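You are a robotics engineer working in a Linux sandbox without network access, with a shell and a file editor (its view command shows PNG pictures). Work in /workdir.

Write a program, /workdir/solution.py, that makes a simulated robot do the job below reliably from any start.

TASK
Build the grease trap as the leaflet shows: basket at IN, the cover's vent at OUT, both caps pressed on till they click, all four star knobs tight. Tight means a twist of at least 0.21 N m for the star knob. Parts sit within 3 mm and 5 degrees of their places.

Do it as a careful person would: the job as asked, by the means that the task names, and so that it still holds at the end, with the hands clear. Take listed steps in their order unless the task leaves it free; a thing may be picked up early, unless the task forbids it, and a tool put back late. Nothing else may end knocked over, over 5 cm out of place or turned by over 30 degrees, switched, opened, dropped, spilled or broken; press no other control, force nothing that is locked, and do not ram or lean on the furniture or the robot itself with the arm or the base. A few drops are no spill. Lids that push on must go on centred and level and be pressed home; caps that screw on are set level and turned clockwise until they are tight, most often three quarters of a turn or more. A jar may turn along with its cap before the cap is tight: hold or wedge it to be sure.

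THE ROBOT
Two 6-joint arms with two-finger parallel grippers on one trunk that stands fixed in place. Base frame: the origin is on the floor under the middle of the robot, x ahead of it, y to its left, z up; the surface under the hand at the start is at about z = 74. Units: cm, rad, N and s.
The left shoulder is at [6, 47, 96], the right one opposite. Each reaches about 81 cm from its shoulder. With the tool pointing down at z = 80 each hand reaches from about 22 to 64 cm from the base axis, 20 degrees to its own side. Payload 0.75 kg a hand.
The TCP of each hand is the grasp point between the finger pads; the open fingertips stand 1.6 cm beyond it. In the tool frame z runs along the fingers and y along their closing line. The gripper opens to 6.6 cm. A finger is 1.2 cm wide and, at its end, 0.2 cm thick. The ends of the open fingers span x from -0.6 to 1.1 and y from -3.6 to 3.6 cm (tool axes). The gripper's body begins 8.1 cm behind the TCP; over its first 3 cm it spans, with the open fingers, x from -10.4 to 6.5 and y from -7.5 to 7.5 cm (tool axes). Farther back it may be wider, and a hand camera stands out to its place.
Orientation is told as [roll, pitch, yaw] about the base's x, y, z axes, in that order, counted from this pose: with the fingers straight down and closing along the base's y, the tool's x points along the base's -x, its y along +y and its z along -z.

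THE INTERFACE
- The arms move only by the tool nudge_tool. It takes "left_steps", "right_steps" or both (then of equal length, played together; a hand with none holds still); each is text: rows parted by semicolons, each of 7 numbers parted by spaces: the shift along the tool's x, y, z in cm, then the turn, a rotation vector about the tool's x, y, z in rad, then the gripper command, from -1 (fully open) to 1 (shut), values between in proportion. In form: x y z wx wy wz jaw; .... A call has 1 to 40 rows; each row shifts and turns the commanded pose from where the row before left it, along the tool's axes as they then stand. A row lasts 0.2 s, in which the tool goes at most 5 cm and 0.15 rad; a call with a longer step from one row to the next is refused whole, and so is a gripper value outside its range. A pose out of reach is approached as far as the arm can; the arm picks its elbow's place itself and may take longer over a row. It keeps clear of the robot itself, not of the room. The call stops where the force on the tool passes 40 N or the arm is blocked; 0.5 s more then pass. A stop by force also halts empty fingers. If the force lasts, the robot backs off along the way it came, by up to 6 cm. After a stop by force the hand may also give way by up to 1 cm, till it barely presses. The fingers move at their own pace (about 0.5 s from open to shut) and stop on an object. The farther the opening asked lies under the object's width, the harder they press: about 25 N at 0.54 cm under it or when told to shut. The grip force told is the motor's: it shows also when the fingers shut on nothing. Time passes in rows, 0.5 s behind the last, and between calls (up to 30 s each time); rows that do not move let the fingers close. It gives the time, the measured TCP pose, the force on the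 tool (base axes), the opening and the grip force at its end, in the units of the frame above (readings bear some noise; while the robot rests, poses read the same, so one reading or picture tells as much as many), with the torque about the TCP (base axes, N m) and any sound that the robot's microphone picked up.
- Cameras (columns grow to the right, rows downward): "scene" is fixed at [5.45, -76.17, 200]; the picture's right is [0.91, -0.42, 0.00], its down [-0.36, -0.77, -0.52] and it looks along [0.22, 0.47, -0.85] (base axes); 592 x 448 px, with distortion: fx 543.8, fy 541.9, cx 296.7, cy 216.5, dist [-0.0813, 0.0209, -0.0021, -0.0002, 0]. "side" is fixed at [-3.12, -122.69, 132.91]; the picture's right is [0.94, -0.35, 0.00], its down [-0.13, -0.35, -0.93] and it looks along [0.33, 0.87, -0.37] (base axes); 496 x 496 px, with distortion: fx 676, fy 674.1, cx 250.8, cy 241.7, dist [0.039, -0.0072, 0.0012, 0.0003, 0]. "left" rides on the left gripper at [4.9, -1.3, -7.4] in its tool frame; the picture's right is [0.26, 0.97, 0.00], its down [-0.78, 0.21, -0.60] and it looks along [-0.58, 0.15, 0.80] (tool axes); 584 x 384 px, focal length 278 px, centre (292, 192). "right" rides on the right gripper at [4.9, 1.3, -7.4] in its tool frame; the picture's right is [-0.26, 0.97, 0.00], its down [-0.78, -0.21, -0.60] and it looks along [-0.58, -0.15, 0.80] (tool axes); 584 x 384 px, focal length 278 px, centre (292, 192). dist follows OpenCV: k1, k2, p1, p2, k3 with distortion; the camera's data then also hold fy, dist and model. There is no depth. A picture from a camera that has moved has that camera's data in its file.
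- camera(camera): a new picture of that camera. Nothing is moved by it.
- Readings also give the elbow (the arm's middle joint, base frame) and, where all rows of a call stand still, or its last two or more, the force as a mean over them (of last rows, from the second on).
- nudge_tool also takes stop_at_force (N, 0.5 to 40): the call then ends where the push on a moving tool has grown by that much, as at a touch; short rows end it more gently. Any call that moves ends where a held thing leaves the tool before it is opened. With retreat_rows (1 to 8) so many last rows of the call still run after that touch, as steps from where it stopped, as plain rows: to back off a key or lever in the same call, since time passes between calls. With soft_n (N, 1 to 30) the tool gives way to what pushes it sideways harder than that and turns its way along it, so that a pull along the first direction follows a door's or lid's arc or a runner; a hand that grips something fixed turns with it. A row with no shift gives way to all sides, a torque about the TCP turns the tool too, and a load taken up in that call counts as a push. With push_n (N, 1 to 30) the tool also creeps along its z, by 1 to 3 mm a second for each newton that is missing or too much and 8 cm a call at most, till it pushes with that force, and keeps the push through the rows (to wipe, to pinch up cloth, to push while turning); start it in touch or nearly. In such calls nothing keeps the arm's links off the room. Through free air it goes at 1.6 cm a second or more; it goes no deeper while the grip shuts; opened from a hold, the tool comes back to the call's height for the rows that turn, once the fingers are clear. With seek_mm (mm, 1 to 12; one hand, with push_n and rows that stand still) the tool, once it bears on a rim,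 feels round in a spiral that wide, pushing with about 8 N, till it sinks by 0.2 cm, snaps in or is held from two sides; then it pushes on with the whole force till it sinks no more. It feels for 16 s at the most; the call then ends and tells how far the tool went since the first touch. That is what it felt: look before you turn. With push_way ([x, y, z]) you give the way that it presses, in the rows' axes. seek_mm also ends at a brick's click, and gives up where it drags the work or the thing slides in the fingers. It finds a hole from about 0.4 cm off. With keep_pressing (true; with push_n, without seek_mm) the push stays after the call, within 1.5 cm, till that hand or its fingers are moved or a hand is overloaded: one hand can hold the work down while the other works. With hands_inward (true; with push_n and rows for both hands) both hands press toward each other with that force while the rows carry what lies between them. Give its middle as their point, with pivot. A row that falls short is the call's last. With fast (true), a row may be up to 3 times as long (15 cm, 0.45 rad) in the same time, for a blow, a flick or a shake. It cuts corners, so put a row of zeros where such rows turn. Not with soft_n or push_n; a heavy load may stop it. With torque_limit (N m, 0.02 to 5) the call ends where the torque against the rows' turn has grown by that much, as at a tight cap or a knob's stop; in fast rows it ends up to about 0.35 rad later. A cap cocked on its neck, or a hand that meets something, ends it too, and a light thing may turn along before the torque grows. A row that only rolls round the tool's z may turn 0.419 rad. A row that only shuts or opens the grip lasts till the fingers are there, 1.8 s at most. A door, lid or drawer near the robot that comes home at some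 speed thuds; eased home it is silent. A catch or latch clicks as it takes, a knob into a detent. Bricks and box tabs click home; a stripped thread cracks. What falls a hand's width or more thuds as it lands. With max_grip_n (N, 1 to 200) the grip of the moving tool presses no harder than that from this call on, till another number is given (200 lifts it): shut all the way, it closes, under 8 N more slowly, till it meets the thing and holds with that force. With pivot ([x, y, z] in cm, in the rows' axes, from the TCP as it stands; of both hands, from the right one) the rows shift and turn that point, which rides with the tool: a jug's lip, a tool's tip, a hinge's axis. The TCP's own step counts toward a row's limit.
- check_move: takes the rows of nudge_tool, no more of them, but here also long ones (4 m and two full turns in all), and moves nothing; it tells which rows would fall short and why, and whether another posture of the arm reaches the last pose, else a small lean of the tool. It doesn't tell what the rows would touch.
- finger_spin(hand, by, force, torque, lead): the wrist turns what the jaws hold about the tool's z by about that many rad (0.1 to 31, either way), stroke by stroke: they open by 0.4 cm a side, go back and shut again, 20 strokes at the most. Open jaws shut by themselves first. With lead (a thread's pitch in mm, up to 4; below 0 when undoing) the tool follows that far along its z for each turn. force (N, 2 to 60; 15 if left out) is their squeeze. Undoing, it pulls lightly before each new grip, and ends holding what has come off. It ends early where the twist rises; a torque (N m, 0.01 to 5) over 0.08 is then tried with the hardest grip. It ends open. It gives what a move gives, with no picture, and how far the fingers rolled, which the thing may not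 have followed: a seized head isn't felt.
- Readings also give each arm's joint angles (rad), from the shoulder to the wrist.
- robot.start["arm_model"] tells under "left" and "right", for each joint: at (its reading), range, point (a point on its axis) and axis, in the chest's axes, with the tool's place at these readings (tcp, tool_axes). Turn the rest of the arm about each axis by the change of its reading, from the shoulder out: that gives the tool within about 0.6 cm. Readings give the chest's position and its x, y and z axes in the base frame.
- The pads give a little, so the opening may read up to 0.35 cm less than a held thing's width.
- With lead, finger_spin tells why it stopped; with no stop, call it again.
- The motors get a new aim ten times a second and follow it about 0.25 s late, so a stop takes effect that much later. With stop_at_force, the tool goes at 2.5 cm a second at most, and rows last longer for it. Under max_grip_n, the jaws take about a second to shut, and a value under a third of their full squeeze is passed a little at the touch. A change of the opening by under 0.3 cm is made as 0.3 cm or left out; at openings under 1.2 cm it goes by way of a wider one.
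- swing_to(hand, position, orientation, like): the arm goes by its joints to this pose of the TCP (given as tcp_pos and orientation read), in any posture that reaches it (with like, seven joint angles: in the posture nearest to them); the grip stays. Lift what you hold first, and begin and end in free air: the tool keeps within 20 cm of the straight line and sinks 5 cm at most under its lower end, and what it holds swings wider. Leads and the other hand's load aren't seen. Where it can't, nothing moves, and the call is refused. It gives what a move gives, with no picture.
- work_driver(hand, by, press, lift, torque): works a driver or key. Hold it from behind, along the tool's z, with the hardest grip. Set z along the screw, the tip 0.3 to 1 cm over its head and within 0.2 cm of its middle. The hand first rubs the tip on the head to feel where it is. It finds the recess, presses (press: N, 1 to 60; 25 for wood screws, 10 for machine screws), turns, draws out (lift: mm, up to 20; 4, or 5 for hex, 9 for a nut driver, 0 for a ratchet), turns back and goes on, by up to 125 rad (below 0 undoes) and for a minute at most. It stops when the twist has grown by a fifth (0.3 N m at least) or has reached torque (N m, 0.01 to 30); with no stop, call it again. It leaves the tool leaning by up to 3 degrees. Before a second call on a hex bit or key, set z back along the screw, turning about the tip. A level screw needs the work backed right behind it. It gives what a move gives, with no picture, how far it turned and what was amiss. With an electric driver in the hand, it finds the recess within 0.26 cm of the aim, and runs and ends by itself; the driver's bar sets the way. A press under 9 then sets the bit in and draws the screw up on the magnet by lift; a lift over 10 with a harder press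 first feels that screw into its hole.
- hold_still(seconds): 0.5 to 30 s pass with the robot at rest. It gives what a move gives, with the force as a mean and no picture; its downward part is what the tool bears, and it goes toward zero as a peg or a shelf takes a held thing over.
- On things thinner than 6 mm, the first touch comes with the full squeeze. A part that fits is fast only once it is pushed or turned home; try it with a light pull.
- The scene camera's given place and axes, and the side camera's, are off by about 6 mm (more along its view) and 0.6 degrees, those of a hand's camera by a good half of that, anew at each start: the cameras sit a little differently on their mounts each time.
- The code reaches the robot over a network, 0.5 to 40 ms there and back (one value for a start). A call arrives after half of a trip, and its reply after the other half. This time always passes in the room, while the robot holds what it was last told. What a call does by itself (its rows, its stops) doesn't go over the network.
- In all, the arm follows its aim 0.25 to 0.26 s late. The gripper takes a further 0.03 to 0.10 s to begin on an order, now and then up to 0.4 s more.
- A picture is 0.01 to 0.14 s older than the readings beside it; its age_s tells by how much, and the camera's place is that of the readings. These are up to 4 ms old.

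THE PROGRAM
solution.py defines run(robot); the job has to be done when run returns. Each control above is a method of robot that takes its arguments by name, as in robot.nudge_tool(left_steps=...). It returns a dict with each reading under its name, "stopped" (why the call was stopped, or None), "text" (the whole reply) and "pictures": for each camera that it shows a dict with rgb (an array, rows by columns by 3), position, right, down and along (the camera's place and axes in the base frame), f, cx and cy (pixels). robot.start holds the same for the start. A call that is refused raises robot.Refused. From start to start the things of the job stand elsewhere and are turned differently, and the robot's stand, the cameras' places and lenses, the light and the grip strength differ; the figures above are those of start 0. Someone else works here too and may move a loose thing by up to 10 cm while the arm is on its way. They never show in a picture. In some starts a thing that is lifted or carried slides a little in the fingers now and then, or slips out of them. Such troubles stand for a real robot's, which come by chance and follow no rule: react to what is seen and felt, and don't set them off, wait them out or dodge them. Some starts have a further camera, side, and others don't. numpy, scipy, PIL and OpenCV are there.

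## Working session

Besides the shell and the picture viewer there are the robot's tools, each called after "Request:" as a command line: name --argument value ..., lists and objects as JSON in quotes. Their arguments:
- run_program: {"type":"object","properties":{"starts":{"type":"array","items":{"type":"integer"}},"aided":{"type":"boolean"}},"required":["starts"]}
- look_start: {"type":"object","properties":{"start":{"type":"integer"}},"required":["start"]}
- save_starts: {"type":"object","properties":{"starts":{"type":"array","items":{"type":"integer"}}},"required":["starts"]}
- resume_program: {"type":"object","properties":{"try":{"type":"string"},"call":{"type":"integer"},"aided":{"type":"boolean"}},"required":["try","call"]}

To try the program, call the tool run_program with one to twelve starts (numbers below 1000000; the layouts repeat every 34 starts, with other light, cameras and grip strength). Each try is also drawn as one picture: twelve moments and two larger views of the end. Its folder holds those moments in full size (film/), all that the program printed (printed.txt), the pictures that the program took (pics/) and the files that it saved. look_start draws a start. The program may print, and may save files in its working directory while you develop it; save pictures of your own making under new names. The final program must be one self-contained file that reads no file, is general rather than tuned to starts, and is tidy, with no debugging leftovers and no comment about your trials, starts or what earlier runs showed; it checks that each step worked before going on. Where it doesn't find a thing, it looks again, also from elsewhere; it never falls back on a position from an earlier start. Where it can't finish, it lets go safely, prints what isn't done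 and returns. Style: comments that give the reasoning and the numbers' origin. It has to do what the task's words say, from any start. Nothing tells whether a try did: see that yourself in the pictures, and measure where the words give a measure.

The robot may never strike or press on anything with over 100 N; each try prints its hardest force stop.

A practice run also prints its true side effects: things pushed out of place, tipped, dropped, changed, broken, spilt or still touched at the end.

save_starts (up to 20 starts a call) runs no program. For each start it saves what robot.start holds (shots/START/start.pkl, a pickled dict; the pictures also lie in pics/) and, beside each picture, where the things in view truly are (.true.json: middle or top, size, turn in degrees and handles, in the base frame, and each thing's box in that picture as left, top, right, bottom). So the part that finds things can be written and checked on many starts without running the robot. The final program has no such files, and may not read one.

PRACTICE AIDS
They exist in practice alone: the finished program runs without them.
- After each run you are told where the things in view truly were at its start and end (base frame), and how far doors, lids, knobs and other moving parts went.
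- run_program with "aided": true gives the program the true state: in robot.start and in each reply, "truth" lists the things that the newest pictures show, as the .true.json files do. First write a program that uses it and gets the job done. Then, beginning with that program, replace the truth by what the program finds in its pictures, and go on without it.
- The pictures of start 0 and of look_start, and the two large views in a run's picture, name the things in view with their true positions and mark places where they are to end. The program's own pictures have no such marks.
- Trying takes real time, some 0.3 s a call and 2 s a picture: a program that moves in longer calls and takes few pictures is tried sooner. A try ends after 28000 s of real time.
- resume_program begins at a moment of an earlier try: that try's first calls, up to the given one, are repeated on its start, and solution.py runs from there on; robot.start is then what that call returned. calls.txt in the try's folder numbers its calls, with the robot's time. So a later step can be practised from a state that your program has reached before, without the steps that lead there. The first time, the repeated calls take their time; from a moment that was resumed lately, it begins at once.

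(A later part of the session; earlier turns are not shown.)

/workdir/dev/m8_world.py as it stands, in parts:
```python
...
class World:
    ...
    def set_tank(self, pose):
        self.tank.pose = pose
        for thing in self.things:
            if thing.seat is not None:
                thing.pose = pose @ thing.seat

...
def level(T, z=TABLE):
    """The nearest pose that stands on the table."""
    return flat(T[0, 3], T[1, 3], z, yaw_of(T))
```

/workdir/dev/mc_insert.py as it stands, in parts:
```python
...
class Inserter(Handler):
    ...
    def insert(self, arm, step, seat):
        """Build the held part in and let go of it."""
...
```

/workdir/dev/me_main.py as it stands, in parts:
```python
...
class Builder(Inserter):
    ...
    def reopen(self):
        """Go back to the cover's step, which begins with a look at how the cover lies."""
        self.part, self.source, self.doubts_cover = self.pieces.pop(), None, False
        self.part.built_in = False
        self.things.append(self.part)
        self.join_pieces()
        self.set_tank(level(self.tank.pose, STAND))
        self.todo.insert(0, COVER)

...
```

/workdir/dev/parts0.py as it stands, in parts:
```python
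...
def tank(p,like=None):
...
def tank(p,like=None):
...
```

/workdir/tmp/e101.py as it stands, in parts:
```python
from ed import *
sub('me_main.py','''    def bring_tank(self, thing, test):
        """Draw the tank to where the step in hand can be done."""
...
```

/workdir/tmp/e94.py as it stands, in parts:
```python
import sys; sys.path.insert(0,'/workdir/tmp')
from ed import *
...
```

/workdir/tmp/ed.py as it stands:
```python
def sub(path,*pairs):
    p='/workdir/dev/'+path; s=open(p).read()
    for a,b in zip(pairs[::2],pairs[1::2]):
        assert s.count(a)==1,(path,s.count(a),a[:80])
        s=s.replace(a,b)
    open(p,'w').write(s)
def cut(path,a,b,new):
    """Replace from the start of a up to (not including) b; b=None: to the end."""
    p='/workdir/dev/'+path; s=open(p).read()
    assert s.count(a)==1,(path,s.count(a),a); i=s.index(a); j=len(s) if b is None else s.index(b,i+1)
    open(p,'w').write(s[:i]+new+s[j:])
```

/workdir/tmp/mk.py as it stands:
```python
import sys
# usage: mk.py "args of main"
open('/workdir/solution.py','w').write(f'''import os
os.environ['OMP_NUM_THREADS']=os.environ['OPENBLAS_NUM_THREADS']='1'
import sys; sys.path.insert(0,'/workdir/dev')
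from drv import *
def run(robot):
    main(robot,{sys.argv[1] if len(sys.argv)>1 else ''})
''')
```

Request:
run_program --starts '[234,235,236,238]' --aided true

```text
start 234: the program ran to its end; ended at 673 s after 265 calls; force stops 0; side effects: none; picture: runs/052_start234/film.png
truly, at the start (base frame, cm): grease trap tank middle [53.0, -2.3, 81.2], turned -27.0 degrees; strainer basket middle [60.2, -42.4, 80.7], turned 114.0 degrees; weir plate middle [62.5, -23.4, 80.9], turned -90.0 degrees; scum plate middle [62.5, -30.6, 80.9], turned -90.0 degrees; weir plate middle [62.5, -27.0, 80.9], turned -90.0 degrees; scum plate middle [62.5, -34.2, 80.9], turned -90.0 degrees; inlet pipe middle [46.0, -25.9, 79.2], turned -90.0 degrees; outlet tee middle [41.0, -32.9, 77.7], turned 90.0 degrees; grease trap cover middle [59.7, 29.4, 76.8], turned -90.0 degrees; rodding cap middle [41.7, 24.9, 75.9], turned -180.0 degrees; star knob middle [48.9, 49.9, 74.8], turned 101.0 degrees; star knob middle [41.4, 49.5, 74.8], turned 162.0 degrees; star knob middle [46.7, 33.8, 75.6], turned -180.0 degrees; star knob middle [41.8, 37.2, 75.6], turned -25.0 degrees; vent cap middle [39.0, 15.3, 75.4], turned 12.0 degrees; lid board middle [54.2, 29.4, 74.4], turned -90.0 degrees
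truly, at the end (base frame, cm): grease trap tank middle [44.2, -4.7, 81.2], turned -79.0 degrees; strainer basket middle [60.2, -42.4, 80.7], turned 114.0 degrees; weir plate middle [62.5, -23.4, 80.9], turned -90.0 degrees; scum plate middle [62.5, -30.6, 80.9], turned -90.0 degrees; weir plate middle [62.5, -27.0, 80.9], turned -90.0 degrees; scum plate middle [62.5, -34.2, 80.9], turned -90.0 degrees; inlet pipe middle [46.0, -25.9, 79.2], turned -90.0 degrees; outlet tee middle [41.0, -32.9, 77.7], turned 90.0 degrees; grease trap cover middle [44.2, -4.7, 89.0], turned -79.0 degrees; rodding cap middle [41.7, 24.9, 75.9], turned -180.0 degrees; star knob middle [48.9, 49.9, 74.8], turned 101.0 degrees; star knob middle [41.4, 49.5, 74.8], turned 162.0 degrees; star knob middle [46.7, 33.8, 75.6], turned -180.0 degrees; star knob middle [33.5, 3.3, 88.3], turned -81.0 degrees; vent cap middle [39.0, 15.3, 75.4], turned 12.0 degrees; lid board middle [54.2, 29.4, 74.4], turned -90.0 degrees

start 235: the program ran to its end; ended at 808 s after 319 calls; force stops 0; side effects: none; picture: runs/052_start235/film.png
truly, at the start (base frame, cm): grease trap tank middle [54.2, -5.2, 81.2], turned -86.0 degrees; strainer basket middle [72.5, -42.8, 80.5], turned 149.0 degrees; weir plate middle [61.3, -23.1, 80.9], turned -89.0 degrees; scum plate middle [61.4, -30.3, 80.9], turned -89.0 degrees; weir plate middle [61.3, -26.7, 80.9], turned -89.0 degrees; scum plate middle [61.4, -33.9, 80.9], turned -89.0 degrees; inlet pipe middle [44.8, -25.8, 79.2], turned -89.0 degrees; outlet tee middle [45.1, -55.0, 76.3], turned -42.0 degrees; grease trap cover middle [69.0, 27.9, 76.8], turned 107.0 degrees; rodding cap middle [40.5, 25.3, 75.9], turned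 76.0 degrees; star knob middle [48.3, 47.0, 74.8], turned 42.0 degrees; star knob middle [38.3, 42.0, 75.2], turned -96.0 degrees; star knob middle [46.9, 37.7, 75.6], turned 106.0 degrees; star knob middle [40.1, 36.4, 75.6], turned 50.0 degrees; vent cap middle [44.5, 19.0, 75.6], turned 180.0 degrees; trap parts board middle [53.9, -33.7, 79.1], turned -89.0 degrees
truly, at the end (base frame, cm): grease trap tank middle [54.8, 0.9, 81.2], turned -19.0 degrees; strainer basket middle [72.5, -42.8, 80.5], turned 149.0 degrees; weir plate middle [61.3, -23.1, 80.9], turned -89.0 degrees; scum plate middle [61.4, -30.3, 80.9], turned -89.0 degrees; weir plate middle [61.3, -26.7, 80.9], turned -89.0 degrees; scum plate middle [61.4, -33.9, 80.9], turned -89.0 degrees; inlet pipe middle [44.8, -25.8, 79.2], turned -89.0 degrees; outlet tee middle [45.1, -55.0, 76.3], turned -42.0 degrees; grease trap cover middle [54.9, 0.9, 89.0], turned -19.0 degrees; rodding cap middle [40.5, 25.3, 75.9], turned 76.0 degrees; star knob middle [48.3, 47.0, 74.8], turned 42.0 degrees; star knob middle [38.3, 42.0, 75.2], turned -96.0 degrees; star knob middle [46.9, 37.7, 75.6], turned 106.0 degrees; star knob middle [48.2, 12.6, 88.3], turned 57.0 degrees; vent cap middle [44.5, 19.0, 75.6], turned 180.0 degrees; lid board middle [55.0, 30.0, 74.4], turned -90.0 degrees

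start 236: the program ran to its end; ended at 641 s after 255 calls; force stops 0; side effects: none; picture: runs/052_start236/film.png
truly, at the start (base frame, cm): grease trap tank middle [42.0, -7.7, 81.2], turned -27.0 degrees; strainer basket middle [49.0, -47.7, 80.7], turned -98.0 degrees; weir plate middle [52.5, -28.4, 80.9], turned -90.0 degrees; scum plate middle [52.5, -35.6, 80.9], turned -90.0 degrees; weir plate middle [52.5, -32.0, 80.9], turned -90.0 degrees; scum plate middle [52.5, -39.2, 80.9], turned -90.0 degrees; inlet pipe middle [36.0, -30.9, 79.2], turned -90.0 degrees; outlet tee middle [36.1, -50.7, 77.7], turned -25.0 degrees; grease trap cover middle [50.5, 25.0, 76.8], turned -90.0 degrees; rodding cap middle [33.7, 17.2, 75.9], turned -56.0 degrees; star knob middle [40.6, 44.2, 74.8], turned 167.0 degrees; star knob middle [30.0, 40.0, 75.1], turned -56.0 degrees; star knob middle [36.4, 27.0, 75.6], turned 40.0 degrees; star knob middle [31.3, 29.4, 75.6], turned 180.0 degrees; vent cap middle [35.1, 11.4, 75.6], turned 89.0 degrees; lid board middle [45.0, 25.0, 74.4], turned -90.0 degrees
truly, at the end (base frame, cm): grease trap tank middle [48.2, -3.4, 81.2], turned -22.0 degrees; strainer basket middle [49.0, -47.7, 80.7], turned -98.0 degrees; weir plate middle [52.5, -28.4, 80.9], turned -90.0 degrees; scum plate middle [52.5, -35.6, 80.9], turned -90.0 degrees; weir plate middle [52.5, -32.0, 80.9], turned -90.0 degrees; scum plate middle [52.5, -39.2, 80.9], turned -90.0 degrees; inlet pipe middle [36.0, -30.9, 79.2], turned -90.0 degrees; outlet tee middle [36.1, -50.7, 77.7], turned -25.0 degrees; grease trap cover middle [48.2, -3.5, 89.0], turned -22.0 degrees; rodding cap middle [33.7, 17.2, 75.9], turned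 -56.0 degrees; star knob middle [42.2, 8.6, 88.3], turned 109.0 degrees; star knob middle [30.0, 40.0, 75.1], turned -56.0 degrees; star knob middle [36.4, 27.0, 75.6], turned 40.0 degrees; star knob middle [31.3, 29.4, 75.6], turned 180.0 degrees; vent cap middle [35.1, 11.4, 75.6], turned 89.0 degrees; lid board middle [45.0, 25.0, 74.4], turned -90.0 degrees

start 238: the program ran to its end; ended at 745 s after 300 calls; force stops 0; side effects: none; picture: runs/052_start238/film.png
truly, at the start (base frame, cm): grease trap tank middle [42.5, -2.2, 81.2], turned -126.0 degrees; strainer basket middle [53.1, -48.1, 80.6], turned -124.0 degrees; weir plate middle [52.5, -23.4, 80.9], turned -90.0 degrees; scum plate middle [52.5, -30.6, 80.9], turned -90.0 degrees; weir plate middle [52.5, -27.0, 80.9], turned -90.0 degrees; scum plate middle [52.5, -34.2, 80.9], turned -90.0 degrees; inlet pipe middle [36.0, -25.9, 79.2], turned -90.0 degrees; outlet tee middle [33.2, -47.0, 77.1], turned -124.0 degrees; grease trap cover middle [50.5, 30.0, 76.8], turned -90.0 degrees; rodding cap middle [32.8, 23.4, 75.9], turned -33.0 degrees; star knob middle [36.5, 44.9, 74.9], turned 75.0 degrees; star knob middle [28.2, 43.0, 75.1], turned 156.0 degrees; star knob middle [37.5, 34.4, 75.6], turned 180.0 degrees; star knob middle [31.3, 34.4, 75.6], turned 180.0 degrees; vent cap middle [32.1, 17.9, 75.6], turned 170.0 degrees; lid board middle [45.0, 30.0, 74.4], turned -90.0 degrees
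truly, at the end (base frame, cm): grease trap tank middle [37.7, -3.7, 81.2], turned -71.0 degrees; strainer basket middle [53.1, -48.1, 80.6], turned -124.0 degrees; weir plate middle [52.5, -23.4, 80.9], turned -90.0 degrees; scum plate middle [52.5, -30.6, 80.9], turned -90.0 degrees; weir plate middle [52.5, -27.0, 80.9], turned -90.0 degrees; scum plate middle [52.5, -34.2, 80.9], turned -90.0 degrees; inlet pipe middle [36.0, -25.9, 79.2], turned -90.0 degrees; outlet tee middle [33.2, -47.0, 77.1], turned -124.0 degrees; grease trap cover middle [37.7, -3.6, 89.0], turned -71.0 degrees; rodding cap middle [32.8, 23.4, 75.9], turned -33.0 degrees; star knob middle [36.5, 44.9, 74.9], turned 75.0 degrees; star knob middle [28.2, 43.0, 75.1], turned 156.0 degrees; star knob middle [26.0, 2.7, 88.3], turned 105.0 degrees; star knob middle [31.3, 34.4, 75.6], turned 180.0 degrees; vent cap middle [32.1, 17.9, 75.6], turned 170.0 degrees; lid board middle [45.0, 30.0, 74.4], turned -90.0 degrees
```

```bash
cd /workdir; for d in runs/052_*; do echo "## $d"; sed -n '/UNSEATED/,/SCREW/p' $d/out.txt | grep -v "sight\|held\|CK\|ease" | cut -c1-170 | head -30; done
```

```text
## runs/052_start234
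139   UNSEATED -1
star knob: the loose cover has to be checked again
142  RECOVER False
146  rec closed tank True (43.48 -4.61 74.17 y-80.2 t0.4) E[-0.71  0.11 -0.  ] Y-80 T0
146 === WORK 8 cover [0. 0.]
150   confirm True 0.75 n961 (0.00 0.00 12.80 y0.0 t0.0) E[-0.72  0.07 -0.  ] Y-80 T0 | tank (43.47 -4.67 74.17 y-80.3 t0.4) E[-0.78  0.05  0.07] Y-80 T0
150  RECOVER False
154  rec closed tank True (43.48 -4.65 74.15 y-80.2 t0.4) E[-0.72  0.07 -0.02] Y-80 T0
154 === WORK 9 star knob [-10.   -8.9]
158  rec star knob True (41.17 37.27 74.65 y34.4 t0.0) E[-0.63  0.07 -0.15] Y-25 T0
158  station (43.5,-4.7,-80) -> None
158  take left star knob 41
163   took 2.71 lean 0 E[-0.67  0.09 -0.09] Y-25 T0
164  insert left lean 0
170   stud [-10.   -8.9] (np.float64(0.27), 30)
182   catches True (-0.07 -0.08 0.55 y-37.2 t0.6) [ 0.7 -0.9 -4. ] drift [0. 0.]
187   confirm True 0.71 n255 (-9.92 -8.95 13.84 y52.9 t0.4) E[-0.68  0.13 -0.15] Y-86 T0 | tank (43.48 -4.64 74.14 y-79.0 t0.2) E[-0.73  0.01 -0.03] Y-79 T0
187  station (43.5,-4.6,-79) -> None
187 === SCREW left range 325
## runs/052_start235
155   UNSEATED 0
star knob: the loose cover has to be checked again
158  RECOVER False
162  rec closed tank True (54.18 -0.46 74.97 y-17.6 t4.1) E[-0.53 -0.44 -0.04] Y-17 T4
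162 === WORK 8 cover [0. 0.]
167   confirm False 0.72 n1084 (-0.02 0.96 13.53 y-0.1 t4.4) E[-0.51 -0.39 -0.05] Y-17 T4 | tank (54.18 -0.46 74.20 y-17.6 t0.0) E[-0.62 -1.36  0.1 ] Y-17 T0
172  rec cover True (54.47 0.44 87.76 y-17.6 t4.4) E[-0.47 -0.41 -0.02] Y-17 T4
176   confirm False 0.76 n999 (0.01 0.95 13.52 y-0.0 t4.1) E[-0.46 -0.42 -0.06] Y-17 T4 | tank (54.18 -0.46 74.20 y-17.6 t0.0) E[-0.62 -1.36  0.1 ] Y-17 T0
176  take left cover 1
183   took 1.56 lean 45 E[-0.38 -0.39 -0.06] Y-17 T4
184  insert left lean 45
195   before (0.00 0.09 1.83 y-0.0 t0.2)
196   enter True height 0.20 (0.02 0.05 0.20 y0.1 t0.0) [ 0.2 -0.2 -0.1]
202   confirm True 0.69 n739 (0.00 0.00 12.80 y-0.0 t0.0) E[-0.46 -0.32  0.03] Y-17 T0 | tank (54.32 0.57 74.20 y-17.8 t0.1) E[-0.47 -0.32  0.1 ] Y-17 T0
202  RECOVER False
207  rec closed tank True (54.29 0.50 74.17 y-17.9 t0.2) E[-0.46 -0.42 -0.  ] Y-17 T0
207 === WORK 9 star knob [-10.    8.9]
211  rec star knob True (39.90 36.09 74.79 y48.8 t0.0) E[-0.2  -0.31 -0.01] Y50 T0
211  station (54.3,0.5,-18) -> None
211  take left star knob 202
216   took 2.82 lean 8 E[-0.27 -0.3   0.02] Y50 T0
217  insert left lean 7
223   stud [-10.02   8.9 ] (np.float64(0.36), 30)
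243   catches True (-0.01 0.03 0.62 y-34.6 t0.2) [-8.5  7.   0.8] drift [-0.1  -0.17]
248   confirm True 0.71 n248 (-10.05 8.87 13.91 y85.3 t0.5) E[-0.29 -0.23  0.04] Y68 T0 | tank (54.18 0.58 74.22 y-18.0 t0.4) E[-0.53 -0.38  0.05] Y-17 T0
248  station (54.2,0.6,-18) -> None
248 === SCREW left range 325
## runs/052_start236
117   UNSEATED 1
star knob: the loose cover has to be checked again
120  RECOVER False
124  rec closed tank True (47.80 -3.33 74.19 y-21.2 t0.1) E[-0.29  0.08  0.02] Y-21 T0
124 === WORK 8 cover [0. 0.]
128   confirm True 0.75 n958 (0.00 0.00 12.80 y0.0 t0.0) E[-0.28  0.08  0.02] Y-21 T0 | tank (47.78 -3.36 74.20 y-21.2 t0.2) E[-0.3  -0.04  0.1 ] Y-21 T0
128  RECOVER False
132  rec closed tank True (47.76 -3.30 74.18 y-21.2 t0.2) E[-0.28  0.1   0.01] Y-21 T0
132 === WORK 9 star knob [-10.    8.9]
136  rec star knob True (40.49 44.22 74.03 y-13.1 t0.0) E[-0.11  0.02  0.03] Y167 T0
136  station (47.8,-3.3,-21) -> None
136  take left star knob 117
140   took 2.72 lean 0 E[-0.13  0.05  0.08] Y167 T0
141  insert left lean 0
147   stud [-10.    8.9] (np.float64(0.35), 24)
167   catches True (-0.11 0.02 0.58 y-34.1 t0.2) [ 1.8 -1.1 -2.5] drift [0.2  0.02]
172   confirm True 0.68 n256 (-10.10 8.90 13.93 y-34.1 t0.6) E[-0.2  -0.07  0.09] Y125 T0 | tank (47.80 -3.40 74.27 y-21.1 t0.2) E[-0.27  0.03  0.1 ] Y-21 T0
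172  station (47.8,-3.4,-21) -> None
172 === SCREW left range 325
## runs/052_start238
139   UNSEATED 0
star knob: the loose cover has to be checked again
142  RECOVER False
146  rec closed tank True (38.29 -4.07 75.66 y-70.4 t0.5) E[-0.   -0.2  -0.01] Y-70 T0
146 === WORK 8 cover [0. 0.]
150   confirm False 0.73 n993 (-0.02 0.08 14.24 y-0.0 t0.6) E[-0.02 -0.22 -0.04] Y-70 T0 | tank (38.29 -4.07 74.20 y-70.4 t0.0) E[ 0.69 -0.67  0.1 ] Y-71 T0
154  rec cover True (38.39 -4.01 88.46 y-70.3 t0.2) E[-0.   -0.21 -0.01] Y-70 T0
158   confirm False 0.72 n1011 (-0.02 0.09 14.25 y-0.0 t0.5) E[-0.01 -0.22 -0.03] Y-70 T0 | tank (38.29 -4.07 74.20 y-70.4 t0.0) E[ 0.69 -0.67  0.1 ] Y-71 T0
158  take right cover 14
163   took 1.57 lean 7 E[-0.09 -0.26 -0.05] Y-70 T0
164  insert right lean 7
172   before (-0.02 -0.05 1.87 y0.0 t0.3)
173   enter True height 0.07 (-0.07 0.02 0.07 y-0.0 t0.4) [2.3 2.5 1. ]
179   confirm True 0.63 n577 (0.00 0.00 12.80 y-0.0 t0.0) E[-0.14 -0.29  0.02] Y-71 T0 | tank (37.49 -3.59 74.20 y-70.7 t0.1) E[-0.13 -0.19  0.1 ] Y-71 T0
179  RECOVER False
184  rec closed tank True (37.52 -3.63 74.24 y-70.7 t0.5) E[ 0.02 -0.26  0.07] Y-71 T0
184 === WORK 9 star knob [-10.   -8.9]
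190  rec star knob True (37.62 34.12 74.88 y60.0 t0.0) E[ 0.12 -0.29  0.08] Y180 T0
190  station (37.5,-3.6,-71) -> None
190  take left star knob 39
195   took 2.73 lean 0 E[ 0.03 -0.25  0.14] Y180 T0
196  insert left lean 1
202   stud [-10.   -8.9] (np.float64(0.21), 49)
214   catches True (-0.06 -0.08 0.64 y-37.8 t0.3) [-1.2  3.2  7.9] drift [0. 0.]
219   confirm True 0.67 n255 (-9.90 -8.96 13.93 y52.5 t0.3) E[-0.06 -0.01  0.04] Y102 T0 | tank (37.59 -3.59 74.24 y-70.5 t0.1) E[-0.03 -0.16  0.07] Y-70 T0
219  station (37.6,-3.6,-70) -> None
219 === SCREW left range 325
```

```bash
cd /workdir; export OMP_NUM_THREADS=1; python - <<'E'
import sys; sys.path.insert(0,'/workdir/tmp')
from ed import *
sub('me_main.py','self.set_tank(level(self.tank.pose, STAND))','self.set_tank(level(self.tank.pose @ COVER.seat, STAND))')
E
python tmp/mk.py ""; cat tmp/sm.py; cat tmp/t51.py
```

```text
"""Short summary of runs: sm.py prefix"""
import sys,glob,re
for d in sorted(glob.glob(f'/workdir/runs/{sys.argv[1]}*')):
    try: L=open(d+'/out.txt').read().split('\n')
    except FileNotFoundError: continue
    print('#####',d.split('/')[-1]); step=None; n=''
    for l in L:
        m=re.match(r'(\d+) (.*)',l)
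        if m: n,t=m.groups()
        else: t=l
        if not l.strip(): continue
        if t.startswith('=== WORK'): step=t.split()[2]
        if not m and not l.startswith('  ') or re.search(r'STOP(?!.*(torque grew|it sank))|SOUND(?!.*snap)|enter False|catches False|NOT INSIDE|confirm False|PRESS|set_down|NO WATCH|DONE|rec .* False|station.* -> \(',t):
            print(f'[{step}] {n}',t.strip()[:int(sys.argv[2]) if len(sys.argv)>2 else 110])
import re,glob,sys
for d in sorted(glob.glob('/workdir/runs/'+sys.argv[1]+'*')):
    print('##',d[-8:]); cur=None; fr=[]
    for l in open(d+'/out.txt'):
        if 'SCREW' in l: print(l.strip()); fr=[]
        if re.search(r' wrench$',l.strip()): cur=[]
        m=re.search(r'twist (\S+) (\S+)',l)
        if m: (cur if cur is not None else fr).append(m[1][1:]+'/'+m[2])
        m=re.search(r'knob \(.*\[\(\[.*\], (\S+)\)\]',l)
        if m: yaw=m[1]
        if 'wrenched' in l:
            if fr: print('  fr',' '.join(fr)); fr=[]
            print('  ',l.split()[-1],yaw,' '.join(cur)); cur=None
```

Request:
run_program --starts '[246,247,248,249,250,251,252,253,254,255,269,270]' --aided true

```text
start 246: the program ran to its end; ended at 2402 s after 1096 calls; force stops 0; side effects: none; picture: runs/053_start246/film.png
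truly, at the start (base frame, cm): grease trap tank middle [55.3, -7.4, 81.2], turned -72.0 degrees; strainer basket middle [69.3, -55.6, 80.3], turned -105.0 degrees; weir plate middle [62.3, -28.8, 80.9], turned -88.0 degrees; scum plate middle [62.6, -36.0, 80.9], turned -88.0 degrees; weir plate middle [62.4, -32.4, 80.9], turned -88.0 degrees; scum plate middle [62.7, -39.6, 80.9], turned -88.0 degrees; inlet pipe middle [45.9, -31.9, 79.2], turned -88.0 degrees; outlet tee middle [39.0, -39.0, 77.1], turned 118.0 degrees; grease trap cover middle [68.2, 25.3, 76.8], turned -24.0 degrees; rodding cap middle [43.7, 20.4, 75.9], turned 180.0 degrees; star knob middle [49.1, 38.6, 75.6], turned -174.0 degrees; star knob middle [43.0, 42.8, 74.8], turned 147.0 degrees; star knob middle [48.8, 27.7, 75.6], turned 163.0 degrees; star knob middle [40.6, 29.6, 75.6], turned -164.0 degrees; vent cap middle [43.1, 12.6, 75.6], turned 1.0 degrees; lid board middle [56.2, 24.8, 74.4], turned -90.0 degrees
truly, at the end (base frame, cm): grease trap tank middle [43.5, -9.8, 81.2], turned 89.0 degrees; strainer basket middle [43.5, -18.4, 80.3], turned 89.0 degrees; weir plate middle [43.5, -13.8, 80.5], turned 89.0 degrees; scum plate middle [43.5, -5.0, 80.5], turned 89.0 degrees; weir plate middle [43.6, -7.9, 80.5], turned 89.0 degrees; scum plate middle [43.5, -10.8, 80.5], turned 89.0 degrees; inlet pipe middle [43.3, -22.6, 83.6], turned -91.0 degrees; outlet tee middle [43.6, 1.9, 81.2], turned 90.0 degrees; grease trap cover middle [43.4, -9.7, 89.0], turned 89.0 degrees; rodding cap middle [43.6, -0.2, 85.4], turned 103.0 degrees; star knob middle [34.4, -19.6, 88.3], turned -162.0 degrees; star knob middle [34.7, 0.4, 88.3], turned 87.0 degrees; star knob middle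 [52.2, -19.9, 88.3], turned -110.0 degrees; star knob middle [52.5, 0.1, 88.3], turned 115.0 degrees; vent cap middle [43.5, -0.1, 88.7], turned -32.0 degrees

start 247: the program ran to its end; ended at 2058 s after 941 calls; force stops 0; side effects: none; picture: runs/053_start247/film.png
truly, at the start (base frame, cm): grease trap tank middle [40.9, -3.3, 81.2], turned 170.0 degrees; strainer basket middle [59.3, -44.6, 80.7], turned -51.0 degrees; weir plate middle [52.5, -23.4, 80.9], turned -90.0 degrees; scum plate middle [52.5, -30.6, 80.9], turned -90.0 degrees; weir plate middle [52.5, -27.0, 80.9], turned -90.0 degrees; scum plate middle [52.5, -34.2, 80.9], turned -90.0 degrees; inlet pipe middle [36.0, -25.9, 79.2], turned -90.0 degrees; outlet tee middle [28.2, -45.4, 76.8], turned 100.0 degrees; grease trap cover middle [50.1, 29.0, 76.8], turned -92.0 degrees; rodding cap middle [30.2, 24.5, 75.9], turned -44.0 degrees; star knob middle [46.2, 49.2, 74.8], turned 98.0 degrees; star knob middle [29.5, 47.0, 74.8], turned 139.0 degrees; star knob middle [35.9, 35.5, 75.6], turned -34.0 degrees; star knob middle [29.8, 35.5, 75.6], turned -152.0 degrees; vent cap middle [33.8, 18.5, 75.6], turned 178.0 degrees; trap parts board middle [45.0, -33.9, 79.1], turned -90.0 degrees
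truly, at the end (base frame, cm): grease trap tank middle [38.5, -3.3, 81.2], turned 109.0 degrees; strainer basket middle [41.2, -11.4, 80.3], turned 109.0 degrees; weir plate middle [39.7, -7.2, 80.5], turned 109.0 degrees; scum plate middle [37.0, 1.1, 80.5], turned 109.0 degrees; weir plate middle [37.8, -1.7, 80.5], turned 109.0 degrees; scum plate middle [38.8, -4.4, 80.5], turned 109.0 degrees; inlet pipe middle [42.7, -15.5, 83.6], turned 109.0 degrees; outlet tee middle [34.6, 7.7, 81.2], turned 109.0 degrees; grease trap cover middle [38.4, -3.3, 89.0], turned 109.0 degrees; rodding cap middle [35.3, 5.7, 85.4], turned 153.0 degrees; star knob middle [33.4, -15.7, 88.3], turned -166.0 degrees; star knob middle [43.6, 9.0, 88.3], turned 159.0 degrees; star knob middle [50.2, -9.8, 88.3], turned 76.0 degrees; star knob middle [26.8, 3.2, 88.3], turned 171.0 degrees; vent cap middle [35.2, 5.7, 88.7], turned 93.0 degrees

start 248: the program ran to its end; ended at 2138 s after 979 calls; force stops 0; side effects: none; picture: runs/053_start248/film.png
truly, at the start (base frame, cm): grease trap tank middle [48.5, 7.3, 81.2], turned 86.0 degrees; strainer basket middle [60.6, -37.9, 80.6], turned 37.0 degrees; weir plate middle [52.5, -13.4, 80.9], turned -90.0 degrees; scum plate middle [52.5, -20.6, 80.9], turned -90.0 degrees; weir plate middle [52.5, -17.0, 80.9], turned -90.0 degrees; scum plate middle [52.5, -24.2, 80.9], turned -90.0 degrees; inlet pipe middle [36.0, -15.9, 79.2], turned -90.0 degrees; outlet tee middle [32.9, -37.9, 77.1], turned -50.0 degrees; grease trap cover middle [50.5, 40.0, 76.8], turned -90.0 degrees; rodding cap middle [32.5, 35.5, 75.9], turned 180.0 degrees; star knob middle [36.2, 51.6, 75.6], turned 88.0 degrees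; star knob middle [38.8, 58.9, 74.8], turned -1.0 degrees; star knob middle [37.5, 44.4, 75.6], turned 180.0 degrees; star knob middle [30.5, 48.8, 75.6], turned -2.0 degrees; vent cap middle [36.6, 27.9, 75.6], turned -92.0 degrees; trap parts board middle [45.0, -23.9, 79.1], turned -90.0 degrees
truly, at the end (base frame, cm): grease trap tank middle [38.9, 8.8, 81.2], turned -176.0 degrees; strainer basket middle [47.5, 9.5, 80.3], turned 4.0 degrees; weir plate middle [37.1, 8.5, 80.5], turned -176.0 degrees; scum plate middle [34.2, 8.4, 80.5], turned -176.0 degrees; weir plate middle [42.9, 9.2, 80.5], turned -176.0 degrees; scum plate middle [40.0, 8.8, 80.5], turned -176.0 degrees; inlet pipe middle [51.7, 9.8, 83.6], turned -176.0 degrees; outlet tee middle [27.2, 7.8, 81.2], turned -176.0 degrees; grease trap cover middle [38.8, 8.7, 89.0], turned -176.0 degrees; rodding cap middle [29.3, 8.0, 85.4], turned -28.0 degrees; star knob middle [49.5, 0.6, 88.3], turned -116.0 degrees; star knob middle [28.3, 16.9, 88.3], turned -31.0 degrees; star knob middle [29.6, -0.9, 88.3], turned 120.0 degrees; star knob middle [48.2, 18.4, 88.3], turned -177.0 degrees; vent cap middle [29.2, 7.9, 88.7], turned -132.0 degrees

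start 249: the program ran to its end; ended at 2244 s after 1045 calls; force stops 0; side effects: none; picture: runs/053_start249/film.png
truly, at the start (base frame, cm): grease trap tank middle [59.1, -7.9, 81.2], turned 1.0 degrees; strainer basket middle [60.8, -45.1, 80.7], turned 79.0 degrees; weir plate middle [62.4, -28.4, 80.9], turned -94.0 degrees; scum plate middle [61.9, -35.6, 80.9], turned -94.0 degrees; weir plate middle [62.2, -32.0, 80.9], turned -94.0 degrees; scum plate middle [61.6, -39.2, 80.9], turned -94.0 degrees; inlet pipe middle [45.8, -29.6, 79.2], turned -94.0 degrees; outlet tee middle [42.0, -64.0, 76.3], turned 132.0 degrees; grease trap cover middle [69.6, 23.9, 76.8], turned -108.0 degrees; rodding cap middle [40.7, 21.1, 75.9], turned -21.0 degrees; star knob middle [55.1, 44.5, 74.8], turned 61.0 degrees; star knob middle [41.6, 44.1, 74.8], turned -75.0 degrees; star knob middle [48.9, 29.3, 75.6], turned 154.0 degrees; star knob middle [42.6, 33.8, 75.6], turned -70.0 degrees; vent cap middle [46.6, 12.3, 75.6], turned 28.0 degrees; lid board middle [55.1, 25.0, 74.4], turned -90.0 degrees
truly, at the end (base frame, cm): grease trap tank middle [42.6, -6.7, 81.2], turned 88.0 degrees; strainer basket middle [42.2, -15.3, 80.3], turned -92.0 degrees; weir plate middle [42.6, -4.8, 80.5], turned 87.0 degrees; scum plate middle [42.9, -1.9, 80.5], turned 88.0 degrees; weir plate middle [42.5, -10.7, 80.5], turned 88.0 degrees; scum plate middle [42.5, -7.8, 80.5], turned 88.0 degrees; inlet pipe middle [42.1, -19.6, 83.6], turned 88.0 degrees; outlet tee middle [43.1, 5.0, 81.2], turned 88.0 degrees; grease trap cover middle [42.7, -6.6, 89.0], turned 88.0 degrees; rodding cap middle [43.0, 2.9, 85.4], turned 82.0 degrees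; star knob middle [51.9, 2.9, 88.3], turned -95.0 degrees; star knob middle [51.1, -17.0, 88.3], turned 26.0 degrees; star knob middle [33.3, -16.3, 88.3], turned -126.0 degrees; star knob middle [34.2, 3.7, 88.3], turned -157.0 degrees; vent cap middle [43.1, 3.0, 88.7], turned 162.0 degrees

start 250: the program ran to its end; ended at 2504 s after 1143 calls; force stops 1, the hardest at 45 N; side effects: none; picture: runs/053_start250/film.png
truly, at the start (base frame, cm): grease trap tank middle [55.1, -7.7, 81.2], turned -92.0 degrees; strainer basket middle [62.5, -56.8, 80.3], turned -60.0 degrees; weir plate middle [62.5, -28.4, 80.9], turned -90.0 degrees; scum plate middle [62.5, -35.6, 80.9], turned -90.0 degrees; weir plate middle [62.5, -32.0, 80.9], turned -90.0 degrees; scum plate middle [62.5, -39.2, 80.9], turned -90.0 degrees; inlet pipe middle [46.0, -30.9, 79.2], turned -90.0 degrees; outlet tee middle [48.1, -49.7, 80.3], turned 126.0 degrees; grease trap cover middle [60.5, 25.0, 76.8], turned -90.0 degrees; rodding cap middle [43.0, 19.7, 75.9], turned 68.0 degrees; star knob middle [44.9, 37.1, 75.6], turned 174.0 degrees; star knob middle [46.4, 43.7, 74.8], turned 105.0 degrees; star knob middle [45.6, 31.9, 75.6], turned 174.0 degrees; star knob middle [41.3, 29.4, 75.6], turned 180.0 degrees; vent cap middle [39.7, 10.2, 75.2], turned 8.0 degrees
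truly, at the end (base frame, cm): grease trap tank middle [49.0, -3.6, 81.2], turned -6.0 degrees; strainer basket middle [40.5, -2.8, 80.3], turned -6.0 degrees; weir plate middle [50.9, -3.8, 80.5], turned -6.0 degrees; scum plate middle [53.7, -4.0, 80.5], turned -6.0 degrees; weir plate middle [44.9, -3.2, 80.5], turned -6.0 degrees; scum plate middle [47.9, -3.5, 80.5], turned -6.0 degrees; inlet pipe middle [36.2, -2.2, 83.6], turned 174.0 degrees; outlet tee middle [60.7, -4.8, 81.2], turned -6.0 degrees; grease trap cover middle [49.0, -3.5, 89.0], turned -6.0 degrees; rodding cap middle [58.6, -4.6, 85.4], turned -60.0 degrees; star knob middle [58.0, -13.5, 88.3], turned -37.0 degrees; star knob middle [38.1, -11.3, 88.3], turned 101.0 degrees; star knob middle [59.9, 4.2, 88.3], turned -4.0 degrees; star knob middle [40.0, 6.4, 88.3], turned 103.0 degrees; vent cap middle [58.5, -4.6, 88.7], turned 49.0 degrees

start 251: the program ran to its end; ended at 2087 s after 933 calls; force stops 0; side effects: none; picture: runs/053_start251/film.png
truly, at the start (base frame, cm): grease trap tank middle [48.4, -7.4, 81.2], turned -5.0 degrees; strainer basket middle [59.8, -48.5, 80.7], turned 162.0 degrees; weir plate middle [52.1, -28.1, 80.9], turned -91.0 degrees; scum plate middle [52.0, -35.3, 80.9], turned -91.0 degrees; weir plate middle [52.1, -31.7, 80.9], turned -91.0 degrees; scum plate middle [52.0, -38.9, 80.9], turned -91.0 degrees; inlet pipe middle [35.6, -30.3, 79.2], turned -91.0 degrees; outlet tee middle [49.9, -49.7, 77.7], turned 13.0 degrees; grease trap cover middle [49.9, 24.6, 76.8], turned -92.0 degrees; rodding cap middle [34.2, 21.2, 75.9], turned 4.0 degrees; star knob middle [40.7, 44.9, 74.8], turned -142.0 degrees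; star knob middle [31.7, 43.9, 74.8], turned 118.0 degrees; star knob middle [36.0, 30.7, 75.6], turned -173.0 degrees; star knob middle [30.9, 29.7, 75.6], turned 178.0 degrees; vent cap middle [33.5, 14.2, 75.6], turned 178.0 degrees; lid board middle [44.4, 24.8, 74.4], turned -92.0 degrees
truly, at the end (base frame, cm): grease trap tank middle [39.9, -6.5, 81.2], turned 123.0 degrees; strainer basket middle [44.5, -13.6, 80.3], turned -58.0 degrees; weir plate middle [42.0, -9.9, 80.5], turned 123.0 degrees; scum plate middle [37.3, -2.5, 80.5], turned 122.0 degrees; weir plate middle [38.9, -5.0, 80.5], turned 123.0 degrees; scum plate middle [40.5, -7.3, 80.5], turned 123.0 degrees; inlet pipe middle [46.8, -17.2, 83.6], turned 123.0 degrees; outlet tee middle [33.6, 3.4, 81.2], turned 123.0 degrees; grease trap cover middle [39.9, -6.4, 89.0], turned 123.0 degrees; rodding cap middle [34.7, 1.6, 85.4], turned -100.0 degrees; star knob middle [27.0, -2.8, 88.3], turned -161.0 degrees; star knob middle [37.8, -19.7, 88.3], turned 21.0 degrees; star knob middle [52.8, -10.1, 88.3], turned -65.0 degrees; star knob middle [42.0, 6.8, 88.3], turned 177.0 degrees; vent cap middle [34.7, 1.7, 88.7], turned -30.0 degrees

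start 252: the program ran to its end; ended at 2242 s after 1026 calls; force stops 0; side effects: none; picture: runs/053_start252/film.png
truly, at the start (base frame, cm): grease trap tank middle [45.8, -1.7, 81.2], turned -102.0 degrees; strainer basket middle [64.7, -45.4, 80.7], turned -107.0 degrees; weir plate middle [57.1, -23.0, 80.9], turned -91.0 degrees; scum plate middle [57.0, -30.2, 80.9], turned -91.0 degrees; weir plate middle [57.1, -26.6, 80.9], turned -91.0 degrees; scum plate middle [57.0, -33.8, 80.9], turned -91.0 degrees; inlet pipe middle [40.6, -25.3, 79.2], turned -91.0 degrees; outlet tee middle [46.9, -53.1, 76.8], turned 33.0 degrees; grease trap cover middle [60.3, 28.8, 76.8], turned 166.0 degrees; rodding cap middle [37.5, 25.5, 75.9], turned 180.0 degrees; star knob middle [42.5, 41.0, 75.6], turned 180.0 degrees; star knob middle [33.0, 41.0, 75.1], turned -90.0 degrees; star knob middle [42.5, 34.4, 75.6], turned 180.0 degrees; star knob middle [34.2, 31.1, 75.6], turned -73.0 degrees; vent cap middle [36.1, 16.7, 75.6], turned -72.0 degrees
truly, at the end (base frame, cm): grease trap tank middle [44.5, -1.4, 81.2], turned 131.0 degrees; strainer basket middle [50.2, -7.9, 80.3], turned -49.0 degrees; weir plate middle [47.2, -4.4, 80.5], turned -49.0 degrees; scum plate middle [41.4, 2.2, 80.5], turned -49.0 degrees; weir plate middle [43.4, 0.1, 80.5], turned -49.0 degrees; scum plate middle [45.2, -2.2, 80.5], turned -49.0 degrees; inlet pipe middle [52.9, -11.2, 83.6], turned -49.0 degrees; outlet tee middle [36.8, 7.5, 81.2], turned 130.0 degrees; grease trap cover middle [44.5, -1.4, 89.0], turned 130.0 degrees; rodding cap middle [38.2, 5.9, 85.4], turned 160.0 degrees; star knob middle [57.7, -3.2, 88.3], turned -50.0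 degrees; star knob middle [44.7, 12.0, 88.3], turned -52.0 degrees; star knob middle [31.2, 0.4, 88.3], turned 94.0 degrees; star knob middle [44.3, -14.8, 88.3], turned 148.0 degrees; vent cap middle [38.3, 5.9, 88.7], turned 59.0 degrees

start 253: the program ran to its end; ended at 2128 s after 989 calls; force stops 0; side effects: none; picture: runs/053_start253/film.png
truly, at the start (base frame, cm): grease trap tank middle [49.1, -3.8, 81.2], turned 165.0 degrees; strainer basket middle [67.5, -42.2, 80.6], turned -102.0 degrees; weir plate middle [57.5, -23.4, 80.9], turned -90.0 degrees; scum plate middle [57.5, -30.6, 80.9], turned -90.0 degrees; weir plate middle [57.5, -27.0, 80.9], turned -90.0 degrees; scum plate middle [57.5, -34.2, 80.9], turned -90.0 degrees; inlet pipe middle [41.0, -25.9, 79.2], turned -90.0 degrees; outlet tee middle [50.0, -53.6, 76.3], turned -151.0 degrees; grease trap cover middle [55.4, 28.9, 76.8], turned -92.0 degrees; rodding cap middle [34.1, 26.6, 75.9], turned 36.0 degrees; star knob middle [44.8, 49.2, 74.8], turned 86.0 degrees; star knob middle [37.4, 49.1, 74.8], turned -154.0 degrees; star knob middle [41.7, 30.9, 75.6], turned 126.0 degrees; star knob middle [39.3, 39.8, 75.6], turned -90.0 degrees; vent cap middle [40.4, 14.9, 75.4], turned -129.0 degrees; lid board middle [49.9, 29.1, 74.4], turned -92.0 degrees
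truly, at the end (base frame, cm): grease trap tank middle [55.0, -3.9, 81.2], turned 120.0 degrees; strainer basket middle [59.3, -11.3, 80.3], turned 119.0 degrees; weir plate middle [54.0, -2.4, 80.5], turned 120.0 degrees; scum plate middle [52.5, 0.1, 80.5], turned 120.0 degrees; weir plate middle [56.9, -7.4, 80.5], turned 120.0 degrees; scum plate middle [55.4, -4.9, 80.5], turned 120.0 degrees; inlet pipe middle [61.3, -15.0, 83.6], turned -60.0 degrees; outlet tee middle [49.1, 6.3, 81.2], turned 119.0 degrees; grease trap cover middle [55.0, -3.9, 89.0], turned 120.0 degrees; rodding cap middle [50.2, 4.4, 85.4], turned -86.0 degrees; star knob middle [42.3, 0.4, 88.3], turned -5.0 degrees; star knob middle [52.2, -17.0, 88.3], turned -71.0 degrees; star knob middle [57.7, 9.2, 88.3], turned 116.0 degrees; star knob middle [67.6, -8.2, 88.3], turned 60.0 degrees; vent cap middle [50.3, 4.5, 88.7], turned -89.0 degrees

start 254: the program ran to its end; ended at 2151 s after 1010 calls; force stops 0; side effects: none; picture: runs/053_start254/film.png
truly, at the start (base frame, cm): grease trap tank middle [44.8, 5.1, 81.2], turned -86.0 degrees; strainer basket middle [59.9, -35.8, 80.7], turned -142.0 degrees; weir plate middle [52.5, -13.4, 80.9], turned -90.0 degrees; scum plate middle [52.5, -20.6, 80.9], turned -90.0 degrees; weir plate middle [52.5, -17.0, 80.9], turned -90.0 degrees; scum plate middle [52.5, -24.2, 80.9], turned -90.0 degrees; inlet pipe middle [36.0, -15.9, 79.2], turned -90.0 degrees; outlet tee middle [28.8, -35.4, 76.8], turned 92.0 degrees; grease trap cover middle [50.5, 40.0, 76.8], turned -90.0 degrees; rodding cap middle [32.5, 35.5, 75.9], turned -180.0 degrees; star knob middle [36.3, 59.4, 74.8], turned -79.0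 degrees; star knob middle [29.7, 58.6, 74.8], turned 66.0 degrees; star knob middle [36.6, 47.5, 75.6], turned 176.0 degrees; star knob middle [29.3, 44.1, 75.6], turned -38.0 degrees; vent cap middle [31.5, 28.4, 75.6], turned 179.0 degrees; trap parts board middle [45.0, -23.9, 79.1], turned -90.0 degrees
truly, at the end (base frame, cm): grease trap tank middle [38.0, 8.5, 81.2], turned -176.0 degrees; strainer basket middle [46.6, 9.1, 80.3], turned -176.0 degrees; weir plate middle [36.2, 8.5, 80.5], turned -176.0 degrees; scum plate middle [33.2, 8.2, 80.5], turned -176.0 degrees; weir plate middle [42.0, 8.8, 80.5], turned -176.0 degrees; scum plate middle [39.0, 8.7, 80.5], turned -176.0 degrees; inlet pipe middle [50.8, 9.5, 83.6], turned -176.0 degrees; outlet tee middle [26.3, 7.6, 81.2], turned -176.0 degrees; grease trap cover middle [38.0, 8.5, 89.0], turned -176.0 degrees; rodding cap middle [28.4, 7.8, 85.4], turned 62.0 degrees; star knob middle [48.6, 0.4, 88.3], turned 119.0 degrees; star knob middle [28.6, -1.1, 88.3], turned -32.0 degrees; star knob middle [47.3, 18.1, 88.3], turned 151.0 degrees; star knob middle [27.3, 16.7, 88.3], turned -57.0 degrees; vent cap middle [28.4, 7.9, 88.7], turned 138.0 degrees

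start 255: the program ran to its end; ended at 2061 s after 930 calls; force stops 0; side effects: none; picture: runs/053_start255/film.png
truly, at the start (base frame, cm): grease trap tank middle [49.5, -6.6, 81.2], turned -48.0 degrees; strainer basket middle [59.6, -56.9, 79.9], turned 89.0 degrees; weir plate middle [52.5, -28.4, 80.9], turned -90.0 degrees; scum plate middle [52.5, -35.6, 80.9], turned -90.0 degrees; weir plate middle [52.5, -32.0, 80.9], turned -90.0 degrees; scum plate middle [52.5, -39.2, 80.9], turned -90.0 degrees; inlet pipe middle [36.0, -30.9, 79.2], turned -90.0 degrees; outlet tee middle [35.7, -62.4, 76.8], turned -89.0 degrees; grease trap cover middle [56.0, 25.2, 76.8], turned 3.0 degrees; rodding cap middle [34.8, 20.5, 75.9], turned -112.0 degrees; star knob middle [38.6, 42.4, 74.8], turned 99.0 degrees; star knob middle [31.5, 45.0, 74.8], turned -148.0 degrees; star knob middle [37.5, 29.4, 75.6], turned 180.0 degrees; star knob middle [31.3, 29.4, 75.6], turned 180.0 degrees; vent cap middle [36.4, 13.7, 75.6], turned 168.0 degrees; trap parts board middle [45.0, -38.9, 79.1], turned -90.0 degrees
truly, at the end (base frame, cm): grease trap tank middle [38.7, -6.1, 81.2], turned 122.0 degrees; strainer basket middle [43.3, -13.3, 80.3], turned -58.0 degrees; weir plate middle [40.8, -9.4, 80.5], turned 122.0 degrees; scum plate middle [36.3, -2.0, 80.5], turned 122.0 degrees; weir plate middle [37.7, -4.6, 80.5], turned 122.0 degrees; scum plate middle [39.3, -7.0, 80.5], turned 122.0 degrees; inlet pipe middle [45.5, -17.0, 83.6], turned 122.0 degrees; outlet tee middle [32.6, 3.9, 81.2], turned 121.0 degrees; grease trap cover middle [38.8, -6.1, 89.0], turned 122.0 degrees; rodding cap middle [33.6, 2.1, 85.4], turned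 125.0 degrees; star knob middle [36.4, -19.3, 88.3], turned -32.0 degrees; star knob middle [41.0, 7.1, 88.3], turned -94.0 degrees; star knob middle [51.5, -9.9, 88.3], turned -63.0 degrees; star knob middle [25.9, -2.2, 88.3], turned 151.0 degrees; vent cap middle [33.7, 2.1, 88.7], turned -86.0 degrees

start 269: the program ran to its end; ended at 2600 s after 1163 calls; force stops 1, the hardest at 40 N; side effects: none; picture: runs/053_start269/film.png
truly, at the start (base frame, cm): grease trap tank middle [54.2, -5.2, 81.2], turned -86.0 degrees; strainer basket middle [72.5, -42.8, 80.5], turned 149.0 degrees; weir plate middle [61.3, -23.1, 80.9], turned -89.0 degrees; scum plate middle [61.4, -30.3, 80.9], turned -89.0 degrees; weir plate middle [61.3, -26.7, 80.9], turned -89.0 degrees; scum plate middle [61.4, -33.9, 80.9], turned -89.0 degrees; inlet pipe middle [44.8, -25.8, 79.2], turned -89.0 degrees; outlet tee middle [45.1, -55.0, 76.3], turned -42.0 degrees; grease trap cover middle [69.0, 27.9, 76.8], turned 107.0 degrees; rodding cap middle [40.5, 25.3, 75.9], turned 76.0 degrees; star knob middle [48.3, 47.0, 74.8], turned 42.0 degrees; star knob middle [38.3, 42.0, 75.2], turned -96.0 degrees; star knob middle [46.9, 37.7, 75.6], turned 106.0 degrees; star knob middle [40.1, 36.4, 75.6], turned 50.0 degrees; vent cap middle [44.5, 19.0, 75.6], turned 180.0 degrees
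truly, at the end (base frame, cm): grease trap tank middle [47.7, -3.5, 81.2], turned 113.0 degrees; strainer basket middle [50.9, -11.5, 80.3], turned 113.0 degrees; weir plate middle [49.2, -7.3, 80.5], turned -67.0 degrees; scum plate middle [45.8, 0.7, 80.5], turned -67.0 degrees; weir plate middle [46.9, -1.9, 80.5], turned -67.0 degrees; scum plate middle [48.0, -4.7, 80.5], turned -67.0 degrees; inlet pipe middle [52.7, -15.4, 83.6], turned -67.0 degrees; outlet tee middle [43.1, 7.2, 81.2], turned 112.0 degrees; grease trap cover middle [47.6, -3.5, 89.0], turned 113.0 degrees; rodding cap middle [43.9, 5.3, 85.4], turned -99.0 degrees; star knob middle [52.0, 9.1, 88.3], turned -97.0 degrees; star knob middle [35.6, 2.2, 88.3], turned -73.0 degrees; star knob middle [43.3, -16.2, 88.3], turned -165.0 degrees; star knob middle [59.8, -9.3, 88.3], turned 169.0 degrees; vent cap middle [43.8, 5.3, 88.7], turned 168.0 degrees

start 270: the program ran to its end; ended at 1984 s after 917 calls; force stops 0; side effects: none; picture: runs/053_start270/film.png
truly, at the start (base frame, cm): grease trap tank middle [42.0, -7.7, 81.2], turned -27.0 degrees; strainer basket middle [49.0, -47.7, 80.7], turned -98.0 degrees; weir plate middle [52.5, -28.4, 80.9], turned -90.0 degrees; scum plate middle [52.5, -35.6, 80.9], turned -90.0 degrees; weir plate middle [52.5, -32.0, 80.9], turned -90.0 degrees; scum plate middle [52.5, -39.2, 80.9], turned -90.0 degrees; inlet pipe middle [36.0, -30.9, 79.2], turned -90.0 degrees; outlet tee middle [36.1, -50.7, 77.7], turned -25.0 degrees; grease trap cover middle [50.5, 25.0, 76.8], turned -90.0 degrees; rodding cap middle [33.7, 17.2, 75.9], turned -56.0 degrees; star knob middle [40.6, 44.2, 74.8], turned 167.0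 degrees; star knob middle [30.0, 40.0, 75.1], turned -56.0 degrees; star knob middle [36.4, 27.0, 75.6], turned 40.0 degrees; star knob middle [31.3, 29.4, 75.6], turned 180.0 degrees; vent cap middle [35.1, 11.4, 75.6], turned 89.0 degrees; lid board middle [45.0, 25.0, 74.4], turned -90.0 degrees
truly, at the end (base frame, cm): grease trap tank middle [40.1, -6.4, 81.2], turned 124.0 degrees; strainer basket middle [44.8, -13.5, 80.3], turned 124.0 degrees; weir plate middle [42.4, -9.8, 80.5], turned 124.0 degrees; scum plate middle [37.5, -2.5, 80.5], turned 124.0 degrees; weir plate middle [39.0, -5.0, 80.5], turned 124.0 degrees; scum plate middle [40.7, -7.3, 80.5], turned 124.0 degrees; inlet pipe middle [47.2, -17.2, 83.6], turned 124.0 degrees; outlet tee middle [33.6, 3.3, 81.2], turned 124.0 degrees; grease trap cover middle [40.1, -6.3, 89.0], turned 124.0 degrees; rodding cap middle [34.8, 1.6, 85.4], turned -158.0 degrees; star knob middle [53.1, -9.8, 88.3], turned -61.0 degrees; star knob middle [42.0, 6.8, 88.3], turned 117.0 degrees; star knob middle [27.2, -3.0, 88.3], turned -34.0 degrees; star knob middle [38.2, -19.7, 88.3], turned 56.0 degrees; vent cap middle [34.8, 1.7, 88.7], turned 16.0 degrees
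```

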